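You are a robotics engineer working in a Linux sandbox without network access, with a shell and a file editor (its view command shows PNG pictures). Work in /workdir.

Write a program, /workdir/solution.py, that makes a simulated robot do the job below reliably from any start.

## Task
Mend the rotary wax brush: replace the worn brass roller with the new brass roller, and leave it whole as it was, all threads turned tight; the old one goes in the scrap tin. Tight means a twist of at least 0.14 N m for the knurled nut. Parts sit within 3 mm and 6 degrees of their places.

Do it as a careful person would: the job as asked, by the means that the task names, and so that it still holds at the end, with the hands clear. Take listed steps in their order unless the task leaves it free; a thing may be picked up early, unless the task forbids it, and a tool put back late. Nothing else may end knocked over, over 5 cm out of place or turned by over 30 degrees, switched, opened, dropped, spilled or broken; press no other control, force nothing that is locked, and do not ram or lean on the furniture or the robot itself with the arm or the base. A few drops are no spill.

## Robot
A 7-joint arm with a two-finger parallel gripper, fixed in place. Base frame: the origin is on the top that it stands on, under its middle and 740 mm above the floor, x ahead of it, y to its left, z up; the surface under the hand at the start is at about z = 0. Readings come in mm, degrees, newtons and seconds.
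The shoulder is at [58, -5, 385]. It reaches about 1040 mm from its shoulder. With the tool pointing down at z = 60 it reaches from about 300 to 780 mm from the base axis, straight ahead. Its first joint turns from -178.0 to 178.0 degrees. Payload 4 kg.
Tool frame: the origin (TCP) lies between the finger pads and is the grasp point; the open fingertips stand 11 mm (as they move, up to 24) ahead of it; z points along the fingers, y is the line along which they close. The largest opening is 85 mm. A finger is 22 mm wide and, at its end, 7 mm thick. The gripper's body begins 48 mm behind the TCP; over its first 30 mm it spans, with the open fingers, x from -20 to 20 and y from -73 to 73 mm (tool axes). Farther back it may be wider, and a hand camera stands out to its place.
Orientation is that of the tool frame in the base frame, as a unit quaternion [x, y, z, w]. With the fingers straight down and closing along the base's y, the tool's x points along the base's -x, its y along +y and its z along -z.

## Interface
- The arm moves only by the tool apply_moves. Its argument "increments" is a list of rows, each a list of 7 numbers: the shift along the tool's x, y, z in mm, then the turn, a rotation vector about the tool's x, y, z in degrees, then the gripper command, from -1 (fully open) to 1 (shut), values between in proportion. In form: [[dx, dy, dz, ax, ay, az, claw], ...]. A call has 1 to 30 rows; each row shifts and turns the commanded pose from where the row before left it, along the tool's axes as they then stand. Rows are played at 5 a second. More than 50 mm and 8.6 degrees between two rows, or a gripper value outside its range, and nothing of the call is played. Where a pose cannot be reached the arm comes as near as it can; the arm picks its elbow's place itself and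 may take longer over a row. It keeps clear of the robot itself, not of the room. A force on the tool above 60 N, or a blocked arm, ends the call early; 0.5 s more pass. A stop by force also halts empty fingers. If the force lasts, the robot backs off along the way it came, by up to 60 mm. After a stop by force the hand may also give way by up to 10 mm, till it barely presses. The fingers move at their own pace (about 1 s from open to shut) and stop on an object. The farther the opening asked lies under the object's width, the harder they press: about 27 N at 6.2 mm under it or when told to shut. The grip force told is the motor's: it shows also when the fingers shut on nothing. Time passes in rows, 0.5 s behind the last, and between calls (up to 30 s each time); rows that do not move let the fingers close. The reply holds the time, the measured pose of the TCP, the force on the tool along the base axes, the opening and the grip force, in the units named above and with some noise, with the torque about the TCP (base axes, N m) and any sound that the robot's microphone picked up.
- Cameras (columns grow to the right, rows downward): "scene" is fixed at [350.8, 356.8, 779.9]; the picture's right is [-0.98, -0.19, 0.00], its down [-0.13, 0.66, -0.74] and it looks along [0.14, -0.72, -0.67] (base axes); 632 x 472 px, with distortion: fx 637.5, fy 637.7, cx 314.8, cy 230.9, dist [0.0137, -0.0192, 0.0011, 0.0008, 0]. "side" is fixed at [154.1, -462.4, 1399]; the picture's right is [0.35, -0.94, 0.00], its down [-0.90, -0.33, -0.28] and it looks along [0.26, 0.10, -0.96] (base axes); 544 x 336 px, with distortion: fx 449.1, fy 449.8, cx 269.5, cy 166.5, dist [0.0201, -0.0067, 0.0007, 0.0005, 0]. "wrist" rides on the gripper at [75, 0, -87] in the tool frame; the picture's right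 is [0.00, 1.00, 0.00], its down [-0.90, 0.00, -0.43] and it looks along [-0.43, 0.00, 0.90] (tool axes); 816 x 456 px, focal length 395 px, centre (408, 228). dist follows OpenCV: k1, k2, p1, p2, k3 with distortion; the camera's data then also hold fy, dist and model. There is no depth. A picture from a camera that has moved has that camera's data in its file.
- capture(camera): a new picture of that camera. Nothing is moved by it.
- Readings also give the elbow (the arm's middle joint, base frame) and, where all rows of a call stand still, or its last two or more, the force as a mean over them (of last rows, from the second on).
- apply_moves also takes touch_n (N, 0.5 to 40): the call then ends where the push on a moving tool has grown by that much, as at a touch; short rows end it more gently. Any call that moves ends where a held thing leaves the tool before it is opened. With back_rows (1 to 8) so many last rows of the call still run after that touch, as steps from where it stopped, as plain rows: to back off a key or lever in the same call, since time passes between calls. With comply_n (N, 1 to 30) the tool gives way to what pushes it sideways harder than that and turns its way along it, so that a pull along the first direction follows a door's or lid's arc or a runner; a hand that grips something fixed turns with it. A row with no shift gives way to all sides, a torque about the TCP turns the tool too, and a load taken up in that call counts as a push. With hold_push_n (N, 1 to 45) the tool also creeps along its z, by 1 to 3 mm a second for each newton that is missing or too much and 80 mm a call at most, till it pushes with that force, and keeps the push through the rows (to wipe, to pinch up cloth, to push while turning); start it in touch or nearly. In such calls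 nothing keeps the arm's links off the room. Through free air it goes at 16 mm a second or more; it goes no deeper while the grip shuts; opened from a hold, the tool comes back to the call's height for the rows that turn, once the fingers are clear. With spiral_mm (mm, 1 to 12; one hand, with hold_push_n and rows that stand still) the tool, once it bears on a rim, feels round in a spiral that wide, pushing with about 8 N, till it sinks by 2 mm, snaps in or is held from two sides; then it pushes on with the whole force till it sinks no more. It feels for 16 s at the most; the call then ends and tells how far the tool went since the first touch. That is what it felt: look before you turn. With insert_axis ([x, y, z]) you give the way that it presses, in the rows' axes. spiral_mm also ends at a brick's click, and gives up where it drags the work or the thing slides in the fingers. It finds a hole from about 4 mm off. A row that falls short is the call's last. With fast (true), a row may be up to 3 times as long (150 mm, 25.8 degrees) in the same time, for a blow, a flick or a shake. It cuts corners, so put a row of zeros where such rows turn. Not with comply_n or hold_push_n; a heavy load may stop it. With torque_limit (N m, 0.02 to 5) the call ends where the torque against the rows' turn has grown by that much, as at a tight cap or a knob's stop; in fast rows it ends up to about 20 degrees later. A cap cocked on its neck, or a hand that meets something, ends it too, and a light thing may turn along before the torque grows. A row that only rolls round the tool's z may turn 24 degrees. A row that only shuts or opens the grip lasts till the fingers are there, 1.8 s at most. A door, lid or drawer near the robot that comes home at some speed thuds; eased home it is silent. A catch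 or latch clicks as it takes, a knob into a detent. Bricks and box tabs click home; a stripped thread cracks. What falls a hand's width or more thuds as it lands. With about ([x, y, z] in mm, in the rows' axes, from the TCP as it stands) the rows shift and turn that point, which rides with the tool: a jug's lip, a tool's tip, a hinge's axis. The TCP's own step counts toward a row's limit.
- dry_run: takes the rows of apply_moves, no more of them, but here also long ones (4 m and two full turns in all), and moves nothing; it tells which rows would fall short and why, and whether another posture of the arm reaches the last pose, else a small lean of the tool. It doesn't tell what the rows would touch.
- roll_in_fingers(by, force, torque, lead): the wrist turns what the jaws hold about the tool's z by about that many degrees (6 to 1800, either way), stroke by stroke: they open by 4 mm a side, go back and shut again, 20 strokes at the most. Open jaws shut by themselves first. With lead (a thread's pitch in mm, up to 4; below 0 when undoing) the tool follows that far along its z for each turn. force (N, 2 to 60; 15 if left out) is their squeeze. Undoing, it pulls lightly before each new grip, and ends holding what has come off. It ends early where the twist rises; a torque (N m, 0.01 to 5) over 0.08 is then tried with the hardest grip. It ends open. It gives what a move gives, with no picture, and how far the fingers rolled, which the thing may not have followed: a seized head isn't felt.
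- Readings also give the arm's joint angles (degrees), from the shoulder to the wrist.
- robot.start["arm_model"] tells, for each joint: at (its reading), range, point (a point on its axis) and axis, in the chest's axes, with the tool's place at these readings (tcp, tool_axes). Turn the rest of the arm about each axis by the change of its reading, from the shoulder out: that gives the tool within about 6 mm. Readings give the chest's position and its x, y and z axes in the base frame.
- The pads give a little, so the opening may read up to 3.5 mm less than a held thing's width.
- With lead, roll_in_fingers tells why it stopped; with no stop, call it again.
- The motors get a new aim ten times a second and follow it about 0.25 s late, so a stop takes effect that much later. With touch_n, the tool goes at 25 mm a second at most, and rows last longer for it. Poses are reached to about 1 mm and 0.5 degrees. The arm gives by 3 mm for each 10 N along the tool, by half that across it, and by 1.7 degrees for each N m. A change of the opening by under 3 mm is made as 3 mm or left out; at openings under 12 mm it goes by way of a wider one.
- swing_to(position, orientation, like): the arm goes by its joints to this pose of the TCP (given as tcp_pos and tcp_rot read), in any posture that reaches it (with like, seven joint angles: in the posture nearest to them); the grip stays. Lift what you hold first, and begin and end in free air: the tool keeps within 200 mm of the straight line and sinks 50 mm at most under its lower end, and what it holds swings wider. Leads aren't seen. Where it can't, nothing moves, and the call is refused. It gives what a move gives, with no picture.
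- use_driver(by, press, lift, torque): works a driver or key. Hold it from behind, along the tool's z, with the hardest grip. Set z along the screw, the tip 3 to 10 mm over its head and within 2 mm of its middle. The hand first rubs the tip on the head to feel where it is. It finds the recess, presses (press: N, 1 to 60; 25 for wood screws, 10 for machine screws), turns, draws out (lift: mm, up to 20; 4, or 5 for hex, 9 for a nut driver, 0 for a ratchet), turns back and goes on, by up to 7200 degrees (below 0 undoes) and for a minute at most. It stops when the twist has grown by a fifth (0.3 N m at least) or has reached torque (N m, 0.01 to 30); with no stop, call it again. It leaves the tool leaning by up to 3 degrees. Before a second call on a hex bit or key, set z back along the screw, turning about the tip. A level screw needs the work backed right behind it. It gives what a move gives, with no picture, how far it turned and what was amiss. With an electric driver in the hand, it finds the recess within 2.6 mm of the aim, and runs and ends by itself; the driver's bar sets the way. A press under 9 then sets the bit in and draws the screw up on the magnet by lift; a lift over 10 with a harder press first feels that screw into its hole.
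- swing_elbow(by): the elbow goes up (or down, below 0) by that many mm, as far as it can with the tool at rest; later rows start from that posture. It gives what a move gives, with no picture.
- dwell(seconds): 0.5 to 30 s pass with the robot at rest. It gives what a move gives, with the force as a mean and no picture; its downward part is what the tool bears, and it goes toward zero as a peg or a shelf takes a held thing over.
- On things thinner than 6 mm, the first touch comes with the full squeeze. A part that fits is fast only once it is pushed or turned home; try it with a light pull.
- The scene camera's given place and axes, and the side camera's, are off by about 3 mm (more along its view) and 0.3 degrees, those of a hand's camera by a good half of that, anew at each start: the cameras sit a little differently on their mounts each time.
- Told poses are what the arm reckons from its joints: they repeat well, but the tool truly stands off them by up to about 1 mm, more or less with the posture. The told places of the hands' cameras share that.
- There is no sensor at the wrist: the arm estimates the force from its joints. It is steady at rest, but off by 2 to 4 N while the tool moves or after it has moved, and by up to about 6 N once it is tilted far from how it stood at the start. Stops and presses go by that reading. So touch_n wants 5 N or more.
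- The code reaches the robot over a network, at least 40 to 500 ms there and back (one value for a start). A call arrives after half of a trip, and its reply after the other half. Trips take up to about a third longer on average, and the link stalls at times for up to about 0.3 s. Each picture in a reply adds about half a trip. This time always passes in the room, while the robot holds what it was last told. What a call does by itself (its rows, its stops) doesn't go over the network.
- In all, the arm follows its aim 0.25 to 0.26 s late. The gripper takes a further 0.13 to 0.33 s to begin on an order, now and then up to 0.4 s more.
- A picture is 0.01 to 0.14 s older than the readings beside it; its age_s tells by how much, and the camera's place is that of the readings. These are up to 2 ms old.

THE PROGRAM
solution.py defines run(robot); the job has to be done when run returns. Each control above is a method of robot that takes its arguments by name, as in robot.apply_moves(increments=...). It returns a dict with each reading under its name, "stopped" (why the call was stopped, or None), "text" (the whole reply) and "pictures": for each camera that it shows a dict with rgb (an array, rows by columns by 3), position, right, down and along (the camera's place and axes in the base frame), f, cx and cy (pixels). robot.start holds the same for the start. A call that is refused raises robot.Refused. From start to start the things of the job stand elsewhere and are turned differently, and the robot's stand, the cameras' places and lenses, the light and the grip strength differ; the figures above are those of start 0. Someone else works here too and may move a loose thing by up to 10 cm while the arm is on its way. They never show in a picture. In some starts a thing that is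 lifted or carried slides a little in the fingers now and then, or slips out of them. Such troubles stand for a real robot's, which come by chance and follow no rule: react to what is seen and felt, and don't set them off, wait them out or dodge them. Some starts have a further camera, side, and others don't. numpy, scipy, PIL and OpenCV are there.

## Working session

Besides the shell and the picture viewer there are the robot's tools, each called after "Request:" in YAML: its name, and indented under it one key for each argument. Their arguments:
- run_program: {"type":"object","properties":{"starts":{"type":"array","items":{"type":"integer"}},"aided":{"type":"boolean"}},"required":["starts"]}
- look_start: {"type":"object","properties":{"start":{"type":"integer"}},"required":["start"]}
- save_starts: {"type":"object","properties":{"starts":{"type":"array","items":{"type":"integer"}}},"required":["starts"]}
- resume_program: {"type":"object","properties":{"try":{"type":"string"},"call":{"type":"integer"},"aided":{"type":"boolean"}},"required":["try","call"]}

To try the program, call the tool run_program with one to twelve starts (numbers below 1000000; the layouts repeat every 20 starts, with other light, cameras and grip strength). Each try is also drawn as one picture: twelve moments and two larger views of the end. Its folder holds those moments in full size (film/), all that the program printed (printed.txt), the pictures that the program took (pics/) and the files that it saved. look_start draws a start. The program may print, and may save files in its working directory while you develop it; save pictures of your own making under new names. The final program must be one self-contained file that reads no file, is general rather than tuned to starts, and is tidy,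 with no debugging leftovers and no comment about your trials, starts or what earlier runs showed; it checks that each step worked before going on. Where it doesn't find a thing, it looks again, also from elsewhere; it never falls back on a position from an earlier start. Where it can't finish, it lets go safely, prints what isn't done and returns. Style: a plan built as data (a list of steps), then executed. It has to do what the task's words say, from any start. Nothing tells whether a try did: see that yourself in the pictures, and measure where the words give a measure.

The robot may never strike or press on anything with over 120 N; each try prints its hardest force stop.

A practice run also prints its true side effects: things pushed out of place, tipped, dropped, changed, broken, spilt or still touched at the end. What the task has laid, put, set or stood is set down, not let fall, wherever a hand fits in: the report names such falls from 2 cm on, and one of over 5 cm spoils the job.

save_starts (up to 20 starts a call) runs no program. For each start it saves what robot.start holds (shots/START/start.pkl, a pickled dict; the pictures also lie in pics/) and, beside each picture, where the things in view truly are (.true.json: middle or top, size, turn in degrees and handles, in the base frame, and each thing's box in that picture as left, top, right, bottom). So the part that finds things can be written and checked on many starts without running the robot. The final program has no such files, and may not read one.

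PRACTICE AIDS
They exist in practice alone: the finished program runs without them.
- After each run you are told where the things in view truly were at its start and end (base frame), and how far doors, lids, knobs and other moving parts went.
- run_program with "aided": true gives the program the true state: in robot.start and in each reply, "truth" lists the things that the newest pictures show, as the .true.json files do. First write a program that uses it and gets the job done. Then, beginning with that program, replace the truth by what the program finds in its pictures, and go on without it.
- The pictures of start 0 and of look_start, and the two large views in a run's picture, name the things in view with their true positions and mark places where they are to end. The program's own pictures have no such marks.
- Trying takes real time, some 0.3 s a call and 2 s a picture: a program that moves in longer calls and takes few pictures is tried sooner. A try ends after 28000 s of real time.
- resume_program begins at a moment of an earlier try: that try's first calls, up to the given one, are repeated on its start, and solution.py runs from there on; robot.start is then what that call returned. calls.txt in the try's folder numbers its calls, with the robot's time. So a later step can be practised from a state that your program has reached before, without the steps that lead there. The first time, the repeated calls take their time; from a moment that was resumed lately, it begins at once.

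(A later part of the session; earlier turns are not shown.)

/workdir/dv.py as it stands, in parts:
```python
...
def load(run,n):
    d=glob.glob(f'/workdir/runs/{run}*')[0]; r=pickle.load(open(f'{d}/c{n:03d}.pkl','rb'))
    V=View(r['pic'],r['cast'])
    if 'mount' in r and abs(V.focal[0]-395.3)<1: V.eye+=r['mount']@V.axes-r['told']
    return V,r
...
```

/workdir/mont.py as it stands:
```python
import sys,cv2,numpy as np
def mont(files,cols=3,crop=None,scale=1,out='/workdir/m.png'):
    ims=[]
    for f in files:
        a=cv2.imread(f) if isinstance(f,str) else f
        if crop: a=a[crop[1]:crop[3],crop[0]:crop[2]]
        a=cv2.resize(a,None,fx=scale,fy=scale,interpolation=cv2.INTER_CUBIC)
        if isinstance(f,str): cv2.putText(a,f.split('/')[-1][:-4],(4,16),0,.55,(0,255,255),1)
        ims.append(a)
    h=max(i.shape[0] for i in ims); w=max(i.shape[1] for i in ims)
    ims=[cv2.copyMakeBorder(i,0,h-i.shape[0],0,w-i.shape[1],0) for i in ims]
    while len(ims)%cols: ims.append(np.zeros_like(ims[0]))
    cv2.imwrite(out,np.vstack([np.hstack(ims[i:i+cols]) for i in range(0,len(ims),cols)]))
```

```bash
cd /workdir && cat src/30_arm.py src/90_debug.py
```

```text
# ---------------------------------------------------------------- the arm

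def tool_axes(heading, lean):
    """Fingers down, then leaning towards the camera's side, which faces `heading`."""
    heading, lean = np.broadcast_arrays(heading, lean)
    angles = np.stack([heading, 0 * heading + 180.0, lean], -1)
    return Rotation.from_euler("ZXY", angles, degrees=True).as_matrix()


def fingertip(opening):
    """How far the fingertips stand ahead of the TCP."""
    return np.sqrt(57.5 ** 2 - (opening / 2 - 5.5) ** 2) - 33.0


def hand_spheres(places, axes, opening):
    """The hand, its camera and the wrist at these poses, as spheres: x, y, z and radius."""
    half, tip = opening / 2, fingertip(opening)
    pairs = [(0, half + 2, tip - 9, 12), (0, half + 7, tip - 32, 15), (0, half + 11, -38, 19),
             (0, 52, -64, 23), (0, 20, -66, 22), (62, 26, -160, 36), (84, 8, -102, 24)]
    body = [(0, 0, -110, 44), (0, 0, -155, 48), (0, 0, -205, 48), (0, 0, -255, 52), (0, 0, -310, 70)]
    spheres = np.array(body + pairs + [(x, -y, z, r) for x, y, z, r in pairs], float)
    centres = places[:, None] + spheres[:, :3] @ axes.transpose(0, 2, 1)
    return np.dstack([centres, np.tile(spheres[:, 3], (len(places), 1))])


def box(centre, heading, half_length, half_width, top, rounding=0.0):
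    """An obstacle that stands on the table; a cylinder is a box that is all rounding."""
    return (centre[0], centre[1], heading, half_length, half_width, top, rounding)


def clearance(spheres, boxes):
    """The least gap between each set of spheres (..., n, 4) and any of the boxes."""
    x, y, heading, half_length, half_width, top, rounding = np.array(boxes, float).T
    s = spheres[..., None]
    flat = (s[..., 0, :] - x + 1j * (s[..., 1, :] - y)) * np.exp(-1j * np.radians(heading))
    du, dv = np.abs(flat.real) - half_length, np.abs(flat.imag) - half_width
    side = np.hypot(np.maximum(du, 0), np.maximum(dv, 0)) + np.minimum(np.maximum(du, dv), 0) - rounding
    over = s[..., 2, :] - top
    gap = np.hypot(np.maximum(side, 0), np.maximum(over, 0)) + np.minimum(np.maximum(side, over), 0)
    return (gap - s[..., 3, :]).min(axis=(-1, -2))


class Arm:
    """Moves the tool to poses given by place, heading and lean, and keeps track of its aim."""

    def __init__(self, robot):
        self.robot, self.claw = robot, -1.0
        model = robot.start["arm_model"]
        points = np.array(model["point"], float)
        self.shoulder = at(points[0], robot.start["chest position"][2] + points[1][2])
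        self.upper, self.fore, self.hand = (float(np.linalg.norm(a - b)) for a, b in (
            (points[3], points[1]), (points[5], points[3]), (np.array(model["tcp"]), points[5])))
        self.limits = np.array(model["range"], float)
        self.adopt(robot.start)

    def adopt(self, reply):
        """Takes the measured pose for the aim, as after a call that chose its own end."""
        self.reply = reply
        self.aim, self.axes = self.place, Rotation.from_quat(reply["tcp_rot"]).as_matrix()
        return reply

    @property
    def place(self):
        return np.array(self.reply["tcp_pos"], float)

    @property
    def opening(self):
        return self.reply["opening"]

    @property
    def gripping(self):
        return self.reply["grasp_force"] > 3

    @property
    def heading(self):
        return float(np.degrees(np.arctan2(self.axes[0, 1], -self.axes[1, 1])))

    @property
    def lean(self):
        return float(np.degrees(np.arctan2(self.axes[2, 0], -self.axes[2, 2])))

    def joints(self, places, axes):
        """Joint angles for these poses with the elbow straight up."""
        reach = places - self.hand * axes[..., 2] - self.shoulder
        length = np.linalg.norm(reach, axis=-1)
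        swivel = np.arctan2(reach[..., 1], reach[..., 0])
        bend = np.arccos(np.clip((length ** 2 - self.upper ** 2 - self.fore ** 2) / (2 * self.upper * self.fore), -1, 1))
        lift = np.arccos(reach[..., 2] / length) - np.arctan2(self.fore * np.sin(bend), self.upper + self.fore * np.cos(bend))
        forearm = Rotation.from_euler("ZY", np.stack([swivel, lift + bend], -1).reshape(-1, 2)).as_matrix()
        w = (forearm.transpose(0, 2, 1) @ axes.reshape(-1, 3, 3)).reshape(axes.shape)
        wrist = (-np.arctan2(w[..., 1, 2], w[..., 0, 2]), np.arccos(np.clip(w[..., 2, 2], -1, 1)),
                 np.arctan2(w[..., 2, 1], w[..., 2, 0]))
        return np.degrees(np.stack([swivel, lift, 0 * lift, bend, *wrist], -1))

    def ease(self, places, axes):
        """How many degrees these poses stay clear of joint ends and of a straight elbow or wrist."""
        q = self.joints(places, axes)
        ends = np.minimum(q - self.limits[:, 0], self.limits[:, 1] - q) - [0, 0, 0, 0, 35, 0, 0]
        return np.minimum(ends.min(axis=-1), np.minimum(q[..., 3] - 12, q[..., 5] - 5))

    def path(self, place, heading, lean, step):
        """Waypoints to a pose. The hand turns the way its last joint has room for, and
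        straightens up on the way if that is easier to reach."""
        now, then = self.reply["joint angles"], self.joints(place, tool_axes(heading, lean))
        turn = wrap(heading - self.heading)
        if abs(turn) > 20:
            hint = then[6] - now[6] + then[0] - self.joints(self.aim, self.axes)[0]
            turn = hint + wrap(turn - hint)
        options = []
        for dip in (0.0, 0.5, 1.0) if abs(turn) > 20 else (0.0,):
            swing = abs(turn) + abs(lean - self.lean) + np.pi * dip * max(lean, self.lean)
            count = max(1, int(np.ceil(max(np.linalg.norm(place - self.aim) / step, swing / 7.5))))
            t = np.arange(1, count + 1) / count
            places = self.aim + t[:, None] * (place - self.aim)
            axes = tool_axes(self.heading + t * turn, (self.lean + t * (lean - self.lean)) * (1 - dip * np.sin(np.pi * t)))
            options.append((min(self.ease(places, axes).min(), 8.0) - dip, places, axes))
        return max(options, key=lambda option: option[0])[1:]

    def go(self, place, heading=None, lean=None, step=40.0, **options):
        """Moves in rows of `step`. Says whether the arm went all the way without a stop."""
        heading, lean = self.heading if heading is None else heading, self.lean if lean is None else lean
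        places, axes = self.path(np.asarray(place, float), heading, lean, step)
        for first in range(0, len(places), 30):
            rows = []
            for p, a in zip(places[first:first + 30], axes[first:first + 30]):
                turn = Rotation.from_matrix(self.axes.T @ a).as_rotvec(degrees=True)
                rows.append([*map(float, (p - self.aim) @ self.axes), *map(float, turn), self.claw])
                self.aim, self.axes = p, a
            self.reply = self.robot.apply_moves(increments=rows, **options)
            if self.reply["stopped"] or np.linalg.norm(self.place - self.aim) > (4 if options else 8):
                self.adopt(self.reply)
                return False
        return True

    def trim(self, within=0.6):
        """In free air, takes out what the measured place differs from the aim."""
        for _ in range(3):
            error = self.aim - self.place
            size = np.linalg.norm(error * [1, 1, 0.6])
            if size < within:
                break
            row = [*map(float, (0.9 if size > 1.5 else 0.5) * error @ self.axes), 0, 0, 0, self.claw]
            self.reply = self.robot.apply_moves(increments=[row])

    def swing(self, place, heading, lean):
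        """Goes by the joints into the elbow-up posture, or by rows where that is refused."""
        axes = tool_axes(heading, lean)
        try:
            self.adopt(self.robot.swing_to(position=place.tolist(), like=self.joints(place, axes).tolist(),
                                           orientation=Rotation.from_matrix(axes).as_quat().tolist()))
        except self.robot.Refused:
            pass
        return self.go(place, heading, lean)

    def fingers(self, opening):
        self.claw = float(np.clip(1 - 2 * opening / 85.0, -1, 1))
        self.reply = self.robot.apply_moves(increments=[[0, 0, 0, 0, 0, 0, self.claw]])

    def roll(self, **options):
        reply = self.adopt(self.robot.roll_in_fingers(**options))
        self.claw = 1.0 if self.gripping else 1 - 2 * reply["opening"] / 85.0
        return reply


# ---- development hooks (never part of the final file)
import pickle as _pk, sys as _sys, time as _time
_run = run
_SHORT = {'new brass roller': 'new', 'brush spacer': 'spacer', 'nylon roller': 'nylon', 'clamp collar': 'collar', 'knurled nut': 'nut', 'worn brass roller': 'worn', 'brush handle': 'handle', 'scrap tin': 'tin'}
class _Proxy:
    def __init__(s, r):
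        s._r = r; s.start = r.start; s.Refused = r.Refused; s.n = 0; s.log = open('log.txt', 'w'); s.job = None; s.seen = {}
    def __getattr__(s, name):
        f = getattr(s._r, name)
        def call(**kw):
            who = []; fr = _sys._getframe(1)
            while fr and fr.f_code.co_name not in ('run',): who.append(fr.f_code.co_name); fr = fr.f_back
            who = '/'.join(w for w in reversed(who) if w not in ('wrapped', 'call', 'take', 'put_aside', 'take_level', 'look'))
            try: rep = f(**kw)
            except s.Refused as e:
                print('   REFUSED', name, who, e); s.log.write(f'REFUSED {name} {who} {e}\n'); raise
            s.n += 1
            ex = [l for l in rep['text'].split('\n') if not l.startswith(('t:', 'tcp_', 'ft_force', 'moment', 'opening', 'grasp_force', 'joint angles', 'elbow', 'chest', 'joints allow', 'mean force', 'stops so far'))]
            ex = [l.split('; the commanded pose')[0].replace('the force on the tool changed by as much as was asked', 'TOUCH') for l in ex]
            if name == 'roll_in_fingers' and rep['stopped']: ex.append(rep['stopped'][:60])
            k = {a: (len(b) if a == 'increments' else np.round(b, 2).tolist() if a != 'camera' else b) for a, b in kw.items() if a not in ('like', 'orientation')}
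            if name == 'capture':
                j = s.job
                _pk.dump({'pic': rep['pictures'][kw['camera']], 'truth': rep.get('truth'), 'who': who, 'tcp': j.arm.place, 'axes': j.arm.axes, 'told': j.told_error, 'mount': j.mount, 'cast': j.cast, 'held': j.held and j.held.name, 'step': s.step, 'axis': j.scene and j.scene.axis}, open(f'c{s.n:03d}.pkl', 'wb'))
                t = {_SHORT[x['name']]: (*map(round, x['centre']), round(x['yaw']), round(x['tilt'])) for x in rep.get('truth') or [] if 'centre' in x and x['name'] in _SHORT}
                new = {a: b for a, b in t.items() if s.seen.get(a) != b}; s.seen.update(t)
                s.log.write(f"{s.n} {who} CAP " + ' '.join(f"{a}({','.join(map(str, b))})" for a, b in new.items()) + '\n')
            else:
                s.log.write(f"{s.n} t{rep.get('t')} {who} {name} {k} p{rep.get('tcp_pos')} F{rep.get('ft_force')} o{rep.get('opening')}/{rep.get('grasp_force')} q{[round(v) for v in rep.get('joint angles',[])]} {ex or ''}\n")
            s.log.flush()
            return rep
        return call
def _note(*a):
    _P.log.write('   # ' + ' '.join(str(np.round(x, 2).tolist()) if isinstance(x, (np.ndarray, float, np.floating)) else str(x) for x in a) + '\n')
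def _spy(name, show, cls=None):
    f = getattr(cls, name) if cls else globals()[name]
    def wrapped(*a, **k):
        r = f(*a, **k); _note(name, *show(a, r)); return r
    if cls: setattr(cls, name, wrapped)
    else: globals()[name] = wrapped
_spy('find_face', lambda a, r: (a[1].name.split()[0], 'near', a[2].round(1), '->', None if r is None else r - a[2]))
_spy('hexagon_turn', lambda a, r: r)
_spy('find_tin', lambda a, r: r or (None,))
_spy('nut_height', lambda a, r: (r,), Job)
_spy('seen_on_shaft', lambda a, r: (a[2].name, None if r is None else r - a[0].scene.axis), Job)
_spy('reach_round', lambda a, r: ('size_error', a[0].size_error), Job)
_spy('best_heading', lambda a, r: r, Scene)
_spy('free_spot', lambda a, r: r, Scene)
class _Pickler(_pk.Pickler):
    def persistent_id(s, o):
        if isinstance(o, Part): return 'P' + o.name
        if isinstance(o, Arm): return 'arm'
        if o is Scene: return 'Scene'
def _dump(job):
    d = {k: v for k, v in vars(job).items() if k not in ('robot', 'arm', 'scene')}
    _Pickler(open(f'state_{_P.n:03d}.pk', 'wb')).dump((_P.step, d, job.scene and vars(job.scene), (job.arm.aim, job.arm.axes, job.arm.claw, job.robot.start.get('arm_model'))))
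def run(robot):
    global _P, PLAN
    _P = _Proxy(robot); _P.step = ''; t0 = _time.time()
    init = Job.__init__; first = 0
    if _RESUME:
        import base64, io
        class U(_pk.Unpickler):
            def persistent_load(s, i): return {'P' + p.name: p for p in (NUT, COLLAR, NYLON, SPACER, WORN, NEW)}.get(i)
        step, d, sc, (aim, axes, claw, model) = U(io.BytesIO(base64.b64decode(_RESUME))).load()
        first = [w for w, *_ in PLAN].index(step)
    def wrapped(self, r):
        _P.job = self
        if not _RESUME: return init(self, r)
        r.start = dict(r.start); r.start['arm_model'] = model; r.start.setdefault('chest position', [0, 0, 384.7])
        r.start.setdefault('tcp_pos', aim); r.start.setdefault('tcp_rot', Rotation.from_matrix(axes).as_quat())
        self.robot, self.arm = r, Arm(r); self.arm.aim, self.arm.axes, self.arm.claw = aim, axes, claw
        vars(self).update(d); self.scene = Scene.__new__(Scene); vars(self.scene).update(sc); self.scene.arm = self.arm
        _P.n = _RESUME_N
        if 'opening' not in r.start: self.arm.reply = r.dwell(seconds=0.5)
    Job.__init__ = wrapped
    def traced(what, f):
        def wrapped(job, *a):
            _P.step = what; _dump(job)
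            _P.log.write(f'== {what} (call {_P.n})\n')
            try: return f(job, *a)
            except Exception as e:
                _note('RAISED', type(e).__name__, e); print('   call', _P.n, end=' '); raise
            finally:
                if job.scene: _note('STATE axis', job.scene.axis[:2], 'mount', job.mount, {p.name[:6]: np.round(job.scene.feet[p]).tolist() for p in job.scene.loose()})
        wrapped.__name__ = f.__name__
        return wrapped
    PLAN = [(w, traced(w, f), *a) for w, f, *a in PLAN[first:]]
    _run(_P)
    print('real', round(_time.time() - t0))
```

```bash
cd /workdir && sed -n 1,420p src/40_job.py
```

```text
# ---------------------------------------------------------------- the scene

WRIST_CAMERA = np.array([0.0, -30.2, -110.8])      # from the TCP, in the camera's own axes
HEADINGS = np.arange(-180.0, 180.0, 10.0)
HIGH = SHAFT_TOP + 64.0      # TCP height at which a held roller passes over the brush
LOOK = 100.0                 # TCP height at which the open hand passes over loose parts
ROOM = 16.0                  # by how much the open fingers are wider than a part


def grip_offset(part, heading, lean):
    """From the middle of a part's underside to the TCP that grips it. Rollers are taken near
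    their top, flat parts with the lowest corner of the fingers just clear of what they lie on."""
    if part.bore == 0:
        return (part.height - 4.0) * UP
    tip, s, c = fingertip(part.width), np.sin(np.radians(lean)), np.cos(np.radians(lean))
    return at(-level(heading) * (tip * s - 11 * c) * (lean > 1), 2.2 + tip * c + 11 * s)


class Scene:
    """Where things are, and from where the hand can get at them."""

    def __init__(self, arm, axis, along, tin):
        self.arm, self.axis, self.along, self.tin = arm, axis, along, tin
        self.feet = {}       # the middle of each part's underside; held and lost parts are left out

    def on_shaft(self, part):
        return part in self.feet and apart(self.feet[part], self.axis) < 10

    def loose(self):
        return [part for part in self.feet if not self.on_shaft(part)]

    def board_point(self, u, v, z):
        return at(self.axis + u * level(self.along) + v * level(self.along + 90), z)

    def in_tin(self, point):
        return within_box(point, *self.tin, TIN)

    def is_open(self, point):
        """Whether a loose part can lie here: not in the brush's block, and before the leaflet."""
        block = within_box(point, self.axis, self.along, (2 * BLOCK_HALF, 2 * BLOCK_HALF))
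        return not block and not within_box(point, self.board_point(0, 400, 0), self.along, (520, 420))

    def ground(self, point):
        """The point below this one on which a part would stand."""
        on_board = within_box(point, self.axis, self.along, BOARD)
        return at(point, TIN_FLOOR if self.in_tin(point) else BOARD_TOP if on_board else 0.0)

    def obstacles(self, without=None, brush=True):
        """The robot's stand, the slope of the leaflet behind the board, and all that is on the board."""
        boxes = [box((20, 43), 0, 112, 178, 105), box((-50, 165), 0, 0, 0, 900, 45)]
        boxes += [box(self.board_point(0, front + 100, 0), self.along, 340, 100, top)
                  for front, top in ((155, 70), (190, 140), (225, 210), (260, 270))]
        if brush:
            boxes += [box(self.axis, self.along, BLOCK_HALF, BLOCK_HALF, BLOCK_TOP),
                      box(self.axis, 0, 0, 0, 75, 40), box(self.axis, 0, 0, 0, SHAFT_TOP, 27)]
        middle, heading = self.tin
        for turn in (0, 90, 180, 270):
            out, length = TIN if turn % 180 == 0 else TIN[::-1]
            boxes.append(box(middle + out / 2 * level(heading + turn), heading + turn, 1, length / 2, TIN_RIM))
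        return boxes + [box(self.feet[part], 0, 0, 0, self.feet[part][2] + part.height, part.width / 2)
                        for part in self.loose() if part != without]

    def rate(self, part, foot, lean, headings, boxes):
        """Rates the headings with which the hand could hold a part that stands at `foot`.
        Below 0, the hand would touch something or the arm would not reach."""
        axes = tool_axes(headings, lean)
        places = foot + np.array([grip_offset(part, h, lean) for h in headings])
        gap = clearance(hand_spheres(places, axes, part.width + ROOM), boxes)
        ease = np.minimum(self.arm.ease(places, axes), self.arm.ease(places * [1, 1, 0] + HIGH * UP, axes))
        return (np.minimum(gap, 22) + np.minimum(ease, 22) + 12 * np.minimum(gap - 3, 0)
                + 6 * np.minimum(ease - 5, 0) - 0.02 * np.abs(wrap(headings - self.arm.heading)))

    def best_heading(self, part, foot, lean, headings=HEADINGS):
        """The best heading for a part at `foot`, and its rating."""
        rating = self.rate(part, foot, lean, headings, self.obstacles(part, apart(foot, self.axis) > 10))
        return float(headings[rating.argmax()]), float(rating.max())

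    def best_grip(self, part):
        """Heading and lean for a loose part: with its own lean, unless there is no room for that."""
        choices = [(*self.best_heading(part, self.feet[part], lean), lean) for lean in (part.lean, 20.0, 0.0)]
        heading, _, lean = max(choices, key=lambda c: c[1] if c[2] == part.lean else min(c[1], 8 + 0.05 * c[1]))
        return heading, lean

    def free_spot(self, part, lean, view):
        """A place on the board with room to set a part down and take it again, and a heading for it."""
        boxes, choices = self.obstacles(part), []
        for u in np.arange(-240, 241, 24.0):
            for v in np.arange(-90, 91, 22.5):
                foot = self.board_point(u, v, BOARD_TOP)
                gap = clearance(np.array([[*foot, part.width / 2]]), boxes)
                if gap < 22 or self.in_tin(foot):
                    continue
                ratings = [self.rate(part, foot, l, HEADINGS, boxes) for l in dict.fromkeys((lean, part.lean))]
                rgb, seen = view.around(foot, np.arange(0, 36, 5.0), np.arange(0, 6.2, 0.4))
                score = (min(r.max() for r in ratings) + 0.3 * min(gap, 55) - 0.03 * np.hypot(u, v)
                         - 0.1 * max(abs(v) - 70, 0) + 12 * np.mean(greenness(rgb) * seen) ** 4)
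                choices.append((score, foot, float(HEADINGS[ratings[0].argmax()])))
        if not choices:
            raise Trouble(f"there is no room on the board for the {part.name}")
        return max(choices, key=lambda choice: choice[0])[1:]

    def sight(self, view, part, near, within):
        """Looks for a loose part that stands upright, and notes its place."""
        for face in find_faces(view, part, at(near, self.ground(near)[2] + part.height), within):
            foot = self.ground(view.at_height(face, BOARD_TOP + part.height))
            foot = at(view.at_height(face, foot[2] + part.height), foot[2])
            taken = any(apart(foot, self.feet[other]) < 20 for other in self.loose() if other != part)
            in_hand = self.arm.gripping and np.linalg.norm(view.project(face) - view.project(self.arm.place)) < 110
            if self.is_open(foot) and not taken and not in_hand and stands_free(view, face, part):
                self.feet[part] = foot
                return True
        return False

    def refresh(self, view):
        for part in self.loose():
            self.sight(view, part, self.feet[part], 120)


# ---------------------------------------------------------------- the job

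class Job:
    """The steps of the job. Each takes things as it finds them, so it can be tried again."""

    def __init__(self, robot):
        self.robot, self.arm = robot, Arm(robot)
        first = View(robot.start["pictures"]["wrist"])
        self.told_error = first.eye - self.arm.place - WRIST_CAMERA @ first.axes
        self.mount, self.cast = np.zeros(3), None    # the wrist camera's error in its own axes, and its tint
        self.board = self.scene = None
        self.flats = None        # heading of the flats of the shaft
        self.held = None
        self.offset = None       # from the held part's underside to the TCP, in tool axes
        self.size_error = 0.0    # how much too high the held part looks by its size
        self.firm = True         # whether the held part is trusted to sit level
        self.lost_at = None
        self.tight = False

    # ---- looking

    def look(self):
        view = View(self.robot.capture(camera="wrist")["pictures"]["wrist"], self.cast)
        view.eye += self.mount @ view.axes - self.told_error
        return view

    def overviews(self, near):
        """Pictures from high above: of this place, then of the whole board from several sides."""
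        middle, along = self.board
        stations = [(near, along + 90), (near, along), (middle, along + 45)]
        stations += [(middle + u * level(along), along + turn) for turn in (90, 0) for u in (-170, 170)]
        for centre, heading in stations:
            radius = np.hypot(centre[0], centre[1])
            place = at(centre * np.clip(radius, 400, 620) / radius, 400)
            heading = max((heading, heading + 180), key=lambda h: self.arm.ease(place, tool_axes(h, 15.0)))
            if self.arm.aim[2] < HIGH + 60:
                self.go(at(self.arm.aim, HIGH + 60))
            if not self.arm.swing(place, heading, 15.0) and self.arm.place[2] < HIGH:
                raise Trouble("the arm stopped on its way up")
            yield self.look()

    def seen_on_shaft(self, view, part, z):
        """The top face of a part, if it is on the shaft with its underside at about this height."""
        top = at(self.scene.axis, z + part.height)
        face, share = fit_face(view, part, top)
        if share > 0.4 and abs(face[2] - top[2]) < 7 and has_colour(view, face, part):
            face = view.at_height(face, top[2])
            return face if apart(face, top) < 3 else None
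        return None

    def nut_height(self):
        """Of its underside on the stud, from where the slanted line of sight meets the axis."""
        view, axis = self.look(), self.scene.axis
        for lift in (THREAD / 2, 0.0, THREAD):
            face = find_face(view, NUT, at(axis, NUT.seat + NUT.height + lift), 8)
            if face is not None:
                ray = face - view.eye
                return view.eye[2] + ray[2] * ((axis - view.eye)[:2] @ ray[:2]) / (ray[:2] @ ray[:2]) - NUT.height
        return None

    def locate(self, part):
        """Finds a part whose place is not known."""
        scene = self.scene
        if part == self.held or part in scene.feet:
            return
        self.arm.fingers(85)
        if apart(self.lost_at, scene.axis) < 25:
            foot = at(scene.axis, part.seat)
            self.travel(at(foot, HIGH), scene.best_heading(COLLAR, foot, LEAN)[0], LEAN)
            view = self.look()
            for z in (part.seat, max(HEX_TOP, part.seat + THREAD)):
                if self.seen_on_shaft(view, part, z) is not None:
                    scene.feet[part] = at(foot, z)
                    return
        for view in self.overviews(self.lost_at):
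            if scene.sight(view, part, self.lost_at, 130) or scene.sight(view, part, scene.axis, 400):
                return scene.refresh(view)
        raise Trouble(f"the {part.name} is nowhere to be seen")

    def see_held(self):
        """Measures where the part sits in the fingers. Gives the picture and its top face."""
        part, view = self.held, self.look()
        expected = self.held_foot() + part.height * UP
        face = find_face(view, part, expected, 16)
        if face is None:
            self.firm = False
            return view, expected
        height = face[2] - self.size_error
        face = view.at_height(face, height if abs(height - expected[2]) > 2 else expected[2])
        self.offset = (self.arm.place - face + part.height * UP) @ self.arm.axes
        return view, face

    # ---- moving

    def holds(self):
        return abs(self.arm.opening - self.held.width) < 4.5 and self.arm.gripping

    def check_grip(self):
        if self.held and not self.holds():
            raise Trouble(f"the {self.held.name} is not in the fingers")

    def held_foot(self):
        return self.arm.place - self.arm.axes @ self.offset

    def place_for(self, foot, heading):
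        """The TCP's place when the held part stands at `foot`."""
        return foot + tool_axes(heading, self.arm.lean) @ self.offset

    def go(self, place, heading=None, lean=None, step=40.0):
        """A move through free air."""
        arrived = self.arm.go(place, heading, lean, step)
        self.check_grip()
        if not arrived:
            raise Trouble(f"the arm stopped on its way: {self.arm.reply['stopped'] or 'out of reach'}")
        self.arm.trim(1.8)

    def travel(self, place, heading, lean):
        """Level and then down; first up over the brush, if that is in the way."""
        height = max(place[2], self.arm.aim[2])
        way = hand_spheres(*self.arm.path(at(place, height), heading, lean, 15.0), 85.0)
        if height < HIGH and (self.held or clearance(way, self.scene.obstacles()).min() < 10):
            height = HIGH
        if self.arm.aim[2] < height - 1:
            self.go(at(self.arm.aim, height))
        self.go(at(place, height), heading, lean)
        if place[2] < height - 1:
            self.go(place)

    def feel(self, place, step=4.0, push=7.0, heading=None):
        """A slow move that ends at a touch. Says whether it got to the place."""
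        arrived = self.arm.go(place, heading, None, step, touch_n=push)
        self.check_grip()
        return arrived

    def recover(self):
        """After a trouble: notes a lost part, and takes the hand straight up."""
        if self.held and not self.holds():
            self.lost_at = self.held_foot()
            self.let_go()
        if self.arm.aim[2] < HIGH - 1:
            self.arm.go(at(self.arm.aim, HIGH), step=5.0, touch_n=25.0)
        if self.held and not self.holds():
            self.recover()

    def give_up(self):
        """Sets down what the hand holds, and takes the hand away."""
        for action in (self.park, self.park, self.withdraw):
            try:
                action()
            except (Trouble, self.robot.Refused):
                self.recover()

    # ---- taking and leaving parts

    def shut_on(self, part):
        foot = self.scene.feet.pop(part)
        self.arm.fingers(part.width - 9)
        self.held, self.offset, self.firm = part, (self.arm.place - foot) @ self.arm.axes, True
        self.check_grip()

    def let_go(self):
        part, self.held = self.held, None
        self.arm.fingers(part.width + ROOM)

    def reach_round(self, part):
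        """Goes down until the open fingers stand on both sides of the part. Gives a picture."""
        foot = self.scene.feet[part]
        place = foot + grip_offset(part, self.arm.heading, self.arm.lean)
        self.go(at(place, self.arm.aim[2]))
        if not self.feel(place, 5.0) and self.arm.place[2] > place[2] + 2:
            raise Trouble(f"the fingers met something above the {part.name}")
        view, top = self.look(), foot + part.height * UP
        face, share = fit_face(view, part, top)
        self.size_error = face[2] - top[2] if share > 0.5 else 0.0
        return view

    def take(self, part):
        self.locate(part)
        if part == self.held:
            return
        if not self.scene.on_shaft(part):
            self.pick_up(part)
        elif part == NUT:
            self.unscrew()
        else:
            self.lift_off(part)

    def over_nut(self):
        """Brings the open, upright fingers round the nut on the stud. Gives the nut's height."""
        axis, grip = self.scene.axis, grip_offset(NUT, 0, 0)
        if apart(self.arm.aim, axis) > 8 or self.arm.lean > 3:
            self.travel(at(axis, HIGH), bearing(axis), 0.0)
        if self.arm.opening < NUT.width + 10 or self.arm.opening > NUT.width + 30:
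            self.arm.fingers(NUT.width + ROOM)
        self.go(at(axis, min(self.arm.aim[2], SHAFT_TOP + 34)), lean=0.0)
        height = self.nut_height()
        if height is None:
            self.lost_at = self.scene.feet.pop(NUT)
            raise Trouble("the nut is not seen on the stud")
        self.scene.feet[NUT] = at(axis, np.clip(height, NUT.seat, NUT.seat + THREAD))
        self.go(self.scene.feet[NUT] + grip, lean=0.0, step=8)
        self.arm.trim()
        return height

    def unscrew(self):
        self.tight = False
        for _ in range(6):
            self.over_nut()
            self.arm.roll(by=-1800, force=30, torque=0.8, lead=-PITCH)
            if self.arm.gripping:
                del self.scene.feet[NUT]
                self.held, self.offset, self.firm = NUT, grip_offset(NUT, 0, 0) @ self.arm.axes, True
                return self.pull_off()
        raise Trouble("the nut does not come off")

    def lift_off(self, part):
        """Takes the topmost part off the shaft."""
        foot = self.scene.feet[part]
        heading, _ = self.scene.best_heading(part, foot, part.lean)
        place = foot + grip_offset(part, heading, part.lean)
        self.arm.fingers(part.width + ROOM)
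        self.travel(at(place, HIGH), heading, part.lean)
        self.go(at(place, max(place[2] + 30, 190)))
        view = self.look()
        face = self.seen_on_shaft(view, part, foot[2])
        if face is not None:
            self.scene.feet[part] = at(face, foot[2])
        if part == NYLON and self.flats is None:
            self.flats = hexagon_turn(view, self.scene.feet[part] + part.height * UP)[0]
        self.reach_round(part)
        self.arm.trim()
        self.shut_on(part)
        self.pull_off()

    def pull_off(self):
        if not self.feel(self.arm.aim + (SHAFT_TOP + 8 - self.held_foot()[2]) * UP, 5.0, 25.0):
            raise Trouble(f"the {self.held.name} sticks on the shaft")

    def pick_up(self, part):
        """Takes a loose part, going by where it is seen from above and from close by."""
        scene = self.scene
        self.arm.fingers(part.width + ROOM)
        for _ in range(5):
            foot = scene.feet[part]
            heading, lean = scene.best_grip(part)
            self.travel(at(foot + grip_offset(part, heading, lean), LOOK), heading, lean)
            if not scene.sight(self.look(), part, foot, 110):
                self.lost_at = scene.feet.pop(part)
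                raise Trouble(f"the {part.name} is not where it was")
            if apart(scene.feet[part], foot) > 10:
                continue
            foot = scene.feet[part]
            scene.sight(self.reach_round(part), part, foot, 60)
            if apart(scene.feet[part], foot) < 3:
                self.shut_on(part)
                return self.go(self.arm.aim + 15 * UP, step=8)
            self.go(at(self.arm.aim, LOOK), step=15)
        raise Trouble(f"the {part.name} does not stay in its place")

    def set_down(self, foot):
        """Lowers the held part from above `foot` until it stands, lets go and looks at it."""
        part, place = self.held, self.place_for(foot, self.arm.heading)
        if self.feel(place + 7 * UP, 5.0):
            self.feel(place - 6 * UP, 1.5, 6.0)
        if self.arm.place[2] > place[2] + 16:
            raise Trouble(f"the {part.name} met something on its way down")
        self.let_go()
        self.lost_at = foot
        self.go(at(self.arm.aim, LOOK), step=20)
        if not self.scene.sight(self.look(), part, foot, 60):
            raise Trouble(f"the {part.name} is not seen where it was set down")

    def park(self):
        """Sets the held part down on a free place of the board."""
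        if self.held:
            self.go(at(self.arm.aim, HIGH + 30))
            view, _ = self.see_held()
            self.scene.refresh(view)
            foot, heading = self.scene.free_spot(self.held, self.arm.lean, view)
            self.travel(self.place_for(foot + 50 * UP, heading), heading, self.arm.lean)
            self.set_down(foot)

    def take_level(self, part):
        """Takes a part so that it sits level in a hand that leans as the shaft needs."""
        for _ in range(3):
            self.take(part)
            view, face = self.see_held()
            if self.firm and abs(self.arm.lean - part.lean) < 3:
                return view, face
            self.park()
        raise Trouble(f"the {part.name} does not sit level in the fingers")

    def slide_down(self, height):
        """Lowers the held part over the shaft to this height, wriggling a little where it catches."""
        heading, axis = self.arm.heading, self.scene.axis
        self.go(self.place_for(at(axis, SHAFT_TOP + 4), heading))
        self.arm.trim()
        nudges = [(0, 0), (0, 4), (0, -4)] if self.held.bore == 0 else [(0, 0)]
        for shift, turn in nudges + [(1.3 * level(heading + angle), 0) for angle in (0, 180, 90, 270)]:
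            goal = self.place_for(at(axis + shift, height), heading + turn)
```

```bash
cd /workdir && sed -n 420,900p src/40_job.py
```

```text
            goal = self.place_for(at(axis + shift, height), heading + turn)
            if turn or np.any(shift):
                self.feel(at(goal, self.arm.aim[2] + 2.5), 1.5, 15.0, heading + turn)
            if self.arm.aim[2] < goal[2] + 7 or self.feel(goal + 6 * UP, 3.0, 9.0):
                self.feel(goal - 5 * UP, 1.5, 7.0)
            if self.arm.place[2] < goal[2] + 3:
                return
        self.firm = False
        raise Trouble(f"the {self.held.name} does not go down the shaft")

    # ---- the steps

    def find_work(self):
        """Finds the board in the fixed cameras' pictures, or else with the arm elsewhere."""
        self.arm.fingers(85)
        names = list(self.robot.start["pictures"])
        views = [View(self.robot.start["pictures"][name]) for name in names if name != "wrist"]
        for side in (0, -45, 45, None):
            self.board = find_board(views)
            if self.board is not None:
                return
            if side is not None:
                self.arm.swing(at(480 * level(side), 450), side + 90.0, 15.0)
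                views += [View(self.robot.capture(camera=name)["pictures"][name]) for name in names]
        raise Trouble("the work board was not found")

    def survey(self):
        """Finds the brush, the tin and the new roller on the board."""
        middle, along = self.board
        top = NUT.seat + NUT.height
        nut = tin = None
        for view in self.overviews(middle):
            self.cast = view.cast
            if nut is None:
                nut = find_face(view, NUT, at(middle, top), 80)
                axis = None if nut is None else at(view.at_height(nut, top), 0)
            tin = tin or find_tin(view, middle, 330)
            if nut is not None and tin is not None:
                break
        else:
            raise Trouble("the brush or the tin was not found")
        self.scene = Scene(self.arm, axis, along if (axis - tin[0]) @ level(along) > 0 else along + 180, tin)
        self.lost_at = self.scene.board_point(170, 0, BOARD_TOP)
        if not self.scene.sight(view, NEW, self.lost_at, 220):
            self.locate(NEW)

    def calibrate(self):
        """Looks at the nut from three sides, which gives the shaft's axis and the camera's error:
        across its view from where the nut is seen, and along it from how large the nut looks."""
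        scene, top = self.scene, NUT.seat + NUT.height
        outward = bearing(scene.axis)
        side = np.sign(wrap(self.arm.heading - outward)) or 1.0
        left, right, too_low = [], [], []
        for height, turn in ((70, 90), (11, 90), (11, -90), (11, 0)):
            self.go(at(scene.axis, top + height), outward + side * turn, 0.0)
            view = self.look()
            face = find_face(view, NUT, at(scene.axis, top), 20)
            if face is None:
                raise Trouble("the nut was not seen from all sides")
            scene.axis = at(view.at_height(face, top), 0)
            left.append(np.hstack([np.eye(2), -self.arm.axes[:2, :2]]))
            right.append(scene.axis[:2])
            too_low.append(top - face[2])
        left, right = np.vstack(left[1:]), np.concatenate(right[1:])
        solution = np.linalg.lstsq(left, right, rcond=None)[0]
        if np.abs(left @ solution - right).max() > 1.2:
            raise Trouble("the views of the nut disagree")
        back = (view.eye - face) / (view.eye - face)[2] * np.mean(too_low[1:])
        self.mount = self.mount + view.axes @ (self.arm.axes[:, :2] @ solution[2:] + back)
        scene.axis = at(solution, 0)
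        scene.feet.update({part: at(scene.axis, part.seat) for part in (WORN, SPACER, NYLON, COLLAR, NUT)})

    def put_aside(self, part):
        self.locate(part)
        if part not in self.scene.loose():
            self.take(part)
            self.park()

    def review(self):
        """Looks from high above at the tin and all that lies about."""
        scene = self.scene
        self.park()
        for view in self.overviews(scene.tin[0]):
            tin = find_tin(view, scene.tin[0], 220)
            if tin is not None:
                scene.tin = tin
                return scene.refresh(view)
        raise Trouble("the scrap tin is nowhere to be seen")

    def scrap(self, part):
        """Stands a part in the tin."""
        scene = self.scene
        for _ in range(3):
            self.review()
            self.locate(part)
            if scene.in_tin(scene.feet[part]):
                return
            self.take(part)
            self.see_held()
            self.set_down(self.over_tin())
        raise Trouble(f"the {part.name} is not in the tin")

    def over_tin(self):
        """Brings the held part over the tin, going by where that is seen. Gives the place in it."""
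        scene = self.scene
        for _ in range(4):
            foot = at(scene.tin[0], TIN_FLOOR)
            heading, _ = scene.best_heading(self.held, foot, self.arm.lean)
            self.travel(self.place_for(at(foot, TIN_RIM + 45), heading), heading, self.arm.lean)
            tin = find_tin(self.look(), foot, 120)
            if tin is None:
                break
            scene.tin = tin
            if apart(tin[0], foot) < 12:
                return foot
        raise Trouble("the scrap tin is not where it was")

    def fit(self, part):
        """Slides a part down the shaft onto its seat."""
        scene = self.scene
        foot, headings = at(scene.axis, part.seat), HEADINGS
        self.locate(part)
        if scene.on_shaft(part) and scene.feet[part][2] == part.seat:
            return
        view, face = self.take_level(part)
        if part.bore == 0:
            headings = self.arm.heading + self.flats - hexagon_turn(view, face)[0] + np.arange(0, 360, 60.0)
        heading, _ = scene.best_heading(part, foot, part.lean, headings)
        self.travel(self.place_for(at(foot, SHAFT_TOP + 18), heading), heading, part.lean)
        view, face = self.see_held()
        if not self.firm:
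            raise Trouble(f"the {part.name} has turned in the fingers")
        if part.bore == 0:
            self.go(self.arm.aim, heading + wrap(self.flats - hexagon_turn(view, face)[0], 60))
        self.slide_down(part.seat)
        self.let_go()
        self.lost_at = foot
        self.go(at(self.arm.aim, 225), step=15)
        if self.seen_on_shaft(self.look(), part, part.seat) is None:
            raise Trouble(f"the {part.name} is not seen on its seat")
        scene.feet[part] = foot

    def start_nut(self):
        """Sets the nut on the stud, where the thread begins."""
        scene = self.scene
        self.locate(NUT)
        if scene.on_shaft(NUT):
            return
        self.take_level(NUT)
        heading = bearing(scene.axis)
        self.travel(self.place_for(at(scene.axis, SHAFT_TOP + 14), heading), heading, 0.0)
        self.see_held()
        if not self.firm:
            raise Trouble("the nut has turned in the fingers")
        self.slide_down(NUT.seat + THREAD)
        self.held, scene.feet[NUT] = None, at(scene.axis, NUT.seat + THREAD)
        self.arm.roll(by=720, force=20, torque=TWISTS[-1], lead=PITCH)

    def tighten(self):
        """Runs the nut down and turns it tight. Where the fingers slip first, less twist is asked."""
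        self.start_nut()
        twists = list(TWISTS)
        for _ in range(9):
            left = max(self.over_nut() - NUT.seat, 0.0)
            if self.tight and left < 1.5:
                return
            if self.tight:
                self.unscrew()
                self.firm = False
                raise Trouble("the nut jammed above its seat")
            reply = self.arm.roll(by=float(360 * left / PITCH + 300), force=20, torque=twists[0], lead=PITCH)
            self.tight = "rose to the torque" in (reply["stopped"] or "")
            if left < 0.6 and not self.tight and len(twists) > 1:
                twists.pop(0)
        raise Trouble("the nut does not get tight")

    def withdraw(self):
        self.go(at(self.arm.aim, max(self.arm.aim[2], HIGH + 60)), step=15)


PLAN = [
    ("find the work board", Job.find_work),
    ("find the brush, the tin and the new roller", Job.survey),
    ("measure the brush's axis", Job.calibrate),
    ("unscrew the nut and set it aside", Job.put_aside, NUT),
    ("take the collar off", Job.put_aside, COLLAR),
    ("take the nylon roller off", Job.put_aside, NYLON),
    ("take the spacer off", Job.put_aside, SPACER),
    ("put the worn roller in the tin", Job.scrap, WORN),
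    ("fit the new roller", Job.fit, NEW),
    ("fit the spacer", Job.fit, SPACER),
    ("fit the nylon roller", Job.fit, NYLON),
    ("fit the collar", Job.fit, COLLAR),
    ("screw the nut on tight", Job.tighten),
    ("take the hand away", Job.withdraw),
]
TRIES = 6


def run(robot):
    job = Job(robot)
    for index, (what, step, *parts) in enumerate(PLAN):
        for _ in range(TRIES):
            try:
                step(job, *parts)
                break
            except (Trouble, robot.Refused) as trouble:
                print(f"While trying to {what}: {trouble}.")
                job.recover()
        else:
            job.give_up()
            print("Not done: " + "; ".join(entry[0] for entry in PLAN[index:]) + ".")
            return
    print("The brush is mended, its nut is tight and the worn roller is in the tin.")
```

```bash
cd /workdir && cat t4.py ev.py dv.py lg.py; ls runs; cat runs/012_start3/printed.txt | head -50
```

```text
from ev import *
for d in sorted(glob.glob('/workdir/runs/012*')):
    run=d.split('/')[-1]
    for f in sorted(glob.glob(d+'/c*.pkl')):
        n=int(f[-7:-4]); V,r=load(run,n)
        if 'tin' in r['who'] and r['tcp'][2]<200:
            V.eye+=FIX.get(run,0)*np.array([0,-30.2,-110.8])/114.8@V.axes; S=scene_of(run,r); t=find_tin(V,S.tin[0],120)
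            print(run,n,r['tcp'][2],r['held'],t and (t[0]-S.tin[0],t[1]))
"""offline detection check: every part with truth in every saved wrist picture"""
from dv import *
import re,collections
from multiprocessing import Pool
PARTS={'new brass roller':NEW,'brush spacer':SPACER,'nylon roller':NYLON,'clamp collar':COLLAR,'knurled nut':NUT,'worn brass roller':WORN}
FIX={'012_start0':3.9,'012_start1':4.6,'012_start2':4.2,'012_start3':1.6}
def scene_of(run,r):
    from truth import truth
    T=truth(int(run.split('start')[1])%20); t=T['scrap tin top']
    class A: gripping=bool(r['held']); place=r['tcp']
    return Scene(A,r['axis'],t['yaw'] if (r['axis']-t['top'])[:2]@level(t['yaw'])[:2]>0 else t['yaw']+180,(np.array(t['top'],float),t['yaw']))
def one(a):
    run,n=a; V,r=load(run,n); out=[]
    if abs(V.focal[0]-395.3)>1 or not np.any(r['mount']): return out
    V.eye+=FIX.get(run,0)*np.array([0,-30.2,-110.8])/114.8@V.axes
    T={x['name']:x for x in r['truth'] or [] if 'centre' in x}; S=scene_of(run,r)
    for name,p in PARTS.items():
        S.feet={}
        top=np.array(T[name]['centre'])+[0,0,p.height/2] if name in T else None
        held=r['held']==p.name
        if name in T and T[name]['tilt']<4:
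            px=V.project(top); shaft=apart(top,r['axis'])<10 and not held; d=V.eye[2]-top[2]
            between=d<140 and np.linalg.norm(px-[408,330])<60
            if not shaft and 40<px[0]<776 and 40<px[1]<(290 if not(held or between) else 400) and not(r['held'] and not held and np.linalg.norm(px-[408,340])<130):
                if held: f=find_face(V,p,top+[.5,.5,0],16); f=None if f is None else V.at_height(f,top[2])
                else: f=S.feet[p]+[0,0,p.height] if S.sight(V,p,top+[30,20,0],100) else None
                ok=f is not None and apart(f,top)<3+d/100
                out.append((run,n,p.name,'held' if held else 'between' if between else 'near' if d<230 else 'far',bool(ok),None if f is None else np.round(f-top,1).tolist(),np.round(px).tolist(),round(d)))
        if not r['held'] and ('overviews' in r['who'] or 'survey' in r['who']):
            for f in find_faces(V,p,at(r['axis'],5+p.height),400):
                g=V.at_height(f,5+p.height)
                if S.is_open(g) and stands_free(V,f,p) and (top is None or apart(V.at_height(f,top[2]),top)>12):
                    near=[k for k in T if apart(V.at_height(f,T[k]['centre'][2]+T[k]['size'][2]/2),T[k]['centre'])<15]
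                    out.append((run,n,p.name,'FALSE',False,np.round(f).tolist(),np.round(V.project(f)).tolist(),near))
    return out
if __name__=='__main__':
    jobs=[(d.split('/')[-1],int(f[-7:-4])) for pat in sys.argv[1:] for d in sorted(glob.glob(f'/workdir/runs/{pat}*')) for f in sorted(glob.glob(d+'/c*.pkl'))]
    R=[x for o in Pool(2).map(one,jobs) for x in o]
    C=collections.defaultdict(list)
    for x in R: C[x[3],x[2].split()[0]].append(x[4])
    print({k:f'{sum(C[k])}/{len(C[k])}' for k in sorted(C)})
    bad=[x for x in R if not x[4]]; bad.sort(key=lambda x:x[3]=='far'); ims=[]
    for x in bad[:40]:
        V,r=load(x[0],x[1]); u,v=map(int,x[6]); w=45 if x[3] in('far','FALSE') else 110
        a=cv2.copyMakeBorder(r['pic']['rgb'][:,:,::-1],w,w,w,w,0)[max(v,0):v+2*w,max(u,0):u+2*w]; a=(255*(cv2.resize(a,(170,170))/255)**.6).astype(np.uint8)
        cv2.putText(a,f'{x[0][9:]} {x[1]} {x[2][:5]} {x[3]}',(2,12),0,.42,(0,255,255),1); ims.append(a)
    if ims: mont(ims,8)
import pickle,glob,sys
exec(''.join(open(f'/workdir/src/{f}.py').read() for f in ['00_head','10_view','20_vision','30_arm','40_job']))
from mont import mont
def load(run,n):
    d=glob.glob(f'/workdir/runs/{run}*')[0]; r=pickle.load(open(f'{d}/c{n:03d}.pkl','rb'))
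    V=View(r['pic'],r['cast'])
    if 'mount' in r and abs(V.focal[0]-395.3)<1: V.eye+=r['mount']@V.axes-r['told']
    return V,r
def overlay(V,part,c,half=24,step=.125):
    P,im,ok=V.from_above(c,half,c[2],step); im=(255*np.clip(im/255,0,1)**.6).astype(np.uint8)[::-1,:,::-1].copy(); m=im.shape[0]//2
    for r in (part.rim,part.bore):
        for a in np.arange(0,6.28,.2): cv2.circle(im,(int(round(m+r/step*np.cos(a))),int(round(m+r/step*np.sin(a)))),1,(0,0,255),-1)
    return im
import sys,glob,re
run=sys.argv[1]; a=int(sys.argv[2]) if len(sys.argv)>2 else 0; b=int(sys.argv[3]) if len(sys.argv)>3 else 99999
flt=sys.argv[4] if len(sys.argv)>4 else None
n=0
for l in open(glob.glob(f'/workdir/runs/{run}*')[0]+'/log.txt'):
    l=l.rstrip()
    m=re.match(r'(\d+) ',l)
    if m: n=int(m.group(1))
    if not a<=n<=b: continue
    l=l.replace("apply_moves {'increments': ","r").replace("'touch_n': ","tn").replace('}','').replace(', ',',').replace('/go/go','/go').replace('/feel/go','/feel').replace("'",'').replace('roll_in_fingers ','')
    if flt and not re.search(flt,l): continue
    if not flt and ('trim' in l or 'STATE' in l): continue
    if 'out of' not in l and 'swing' not in l: l=re.sub(r" q\[[^]]*\]","",l)
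    print(l[:260])
002_start6
003_start6
004_start6
005_start6
006_start6
007_start6
008_start6
009_start6
010_start6
011_start6
012_start0
012_start1
012_start2
012_start3
   call 126 While trying to fit the new roller: the arm stopped on its way: out of reach.
The brush is mended, its nut is tight and the worn roller is in the tin.
real 852
```

View /workdir/m.png

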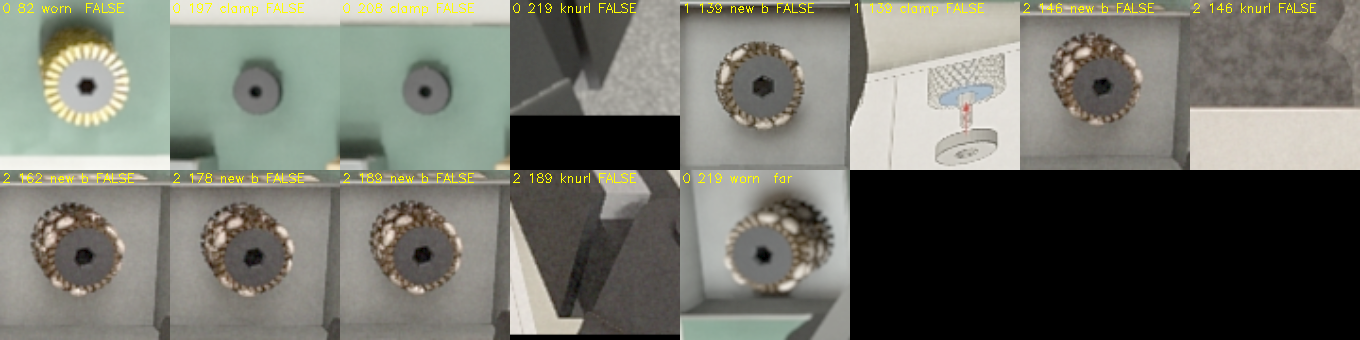

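```bash
cd /workdir && cat > t5.py <<'E'
from ev import *
ims=[]
for d in sorted(glob.glob('/workdir/runs/012*')):
    run=d.split('/')[-1]
    for f in sorted(glob.glob(d+'/c*.pkl')):
        n=int(f[-7:-4]); V,r=load(run,n)
        if 'tin' in r['who'] and r['tcp'][2]<200:
            print(run,n,r['who'],r['tcp'],r['held'])
            ims.append(cv2.resize(r['pic']['rgb'][:,:,::-1],(544,304)))
mont(ims[:9],3)
E
python3 t5.py
```

```text
012_start0 122 scrap/find_tin_again [ 523.  -409.1  109.6] worn brass roller
012_start0 129 scrap/find_tin_again [ 514.9 -399.6  108.1] worn brass roller
012_start1 123 scrap/find_tin_again [ 159.4 -660.8  111.2] worn brass roller
012_start1 130 scrap/find_tin_again [ 181.9 -670.9  105.8] worn brass roller
012_start1 135 scrap/find_tin_again [ 182.2 -670.7   99.5] None
012_start2 125 scrap/find_tin_again [ 519.6 -400.6  107.9] worn brass roller
012_start3 117 scrap/find_tin_again [ 565.7 -449.3  104.9] worn brass roller
012_start3 122 scrap/find_tin_again [ 565.1 -449.3   96.8] None
```

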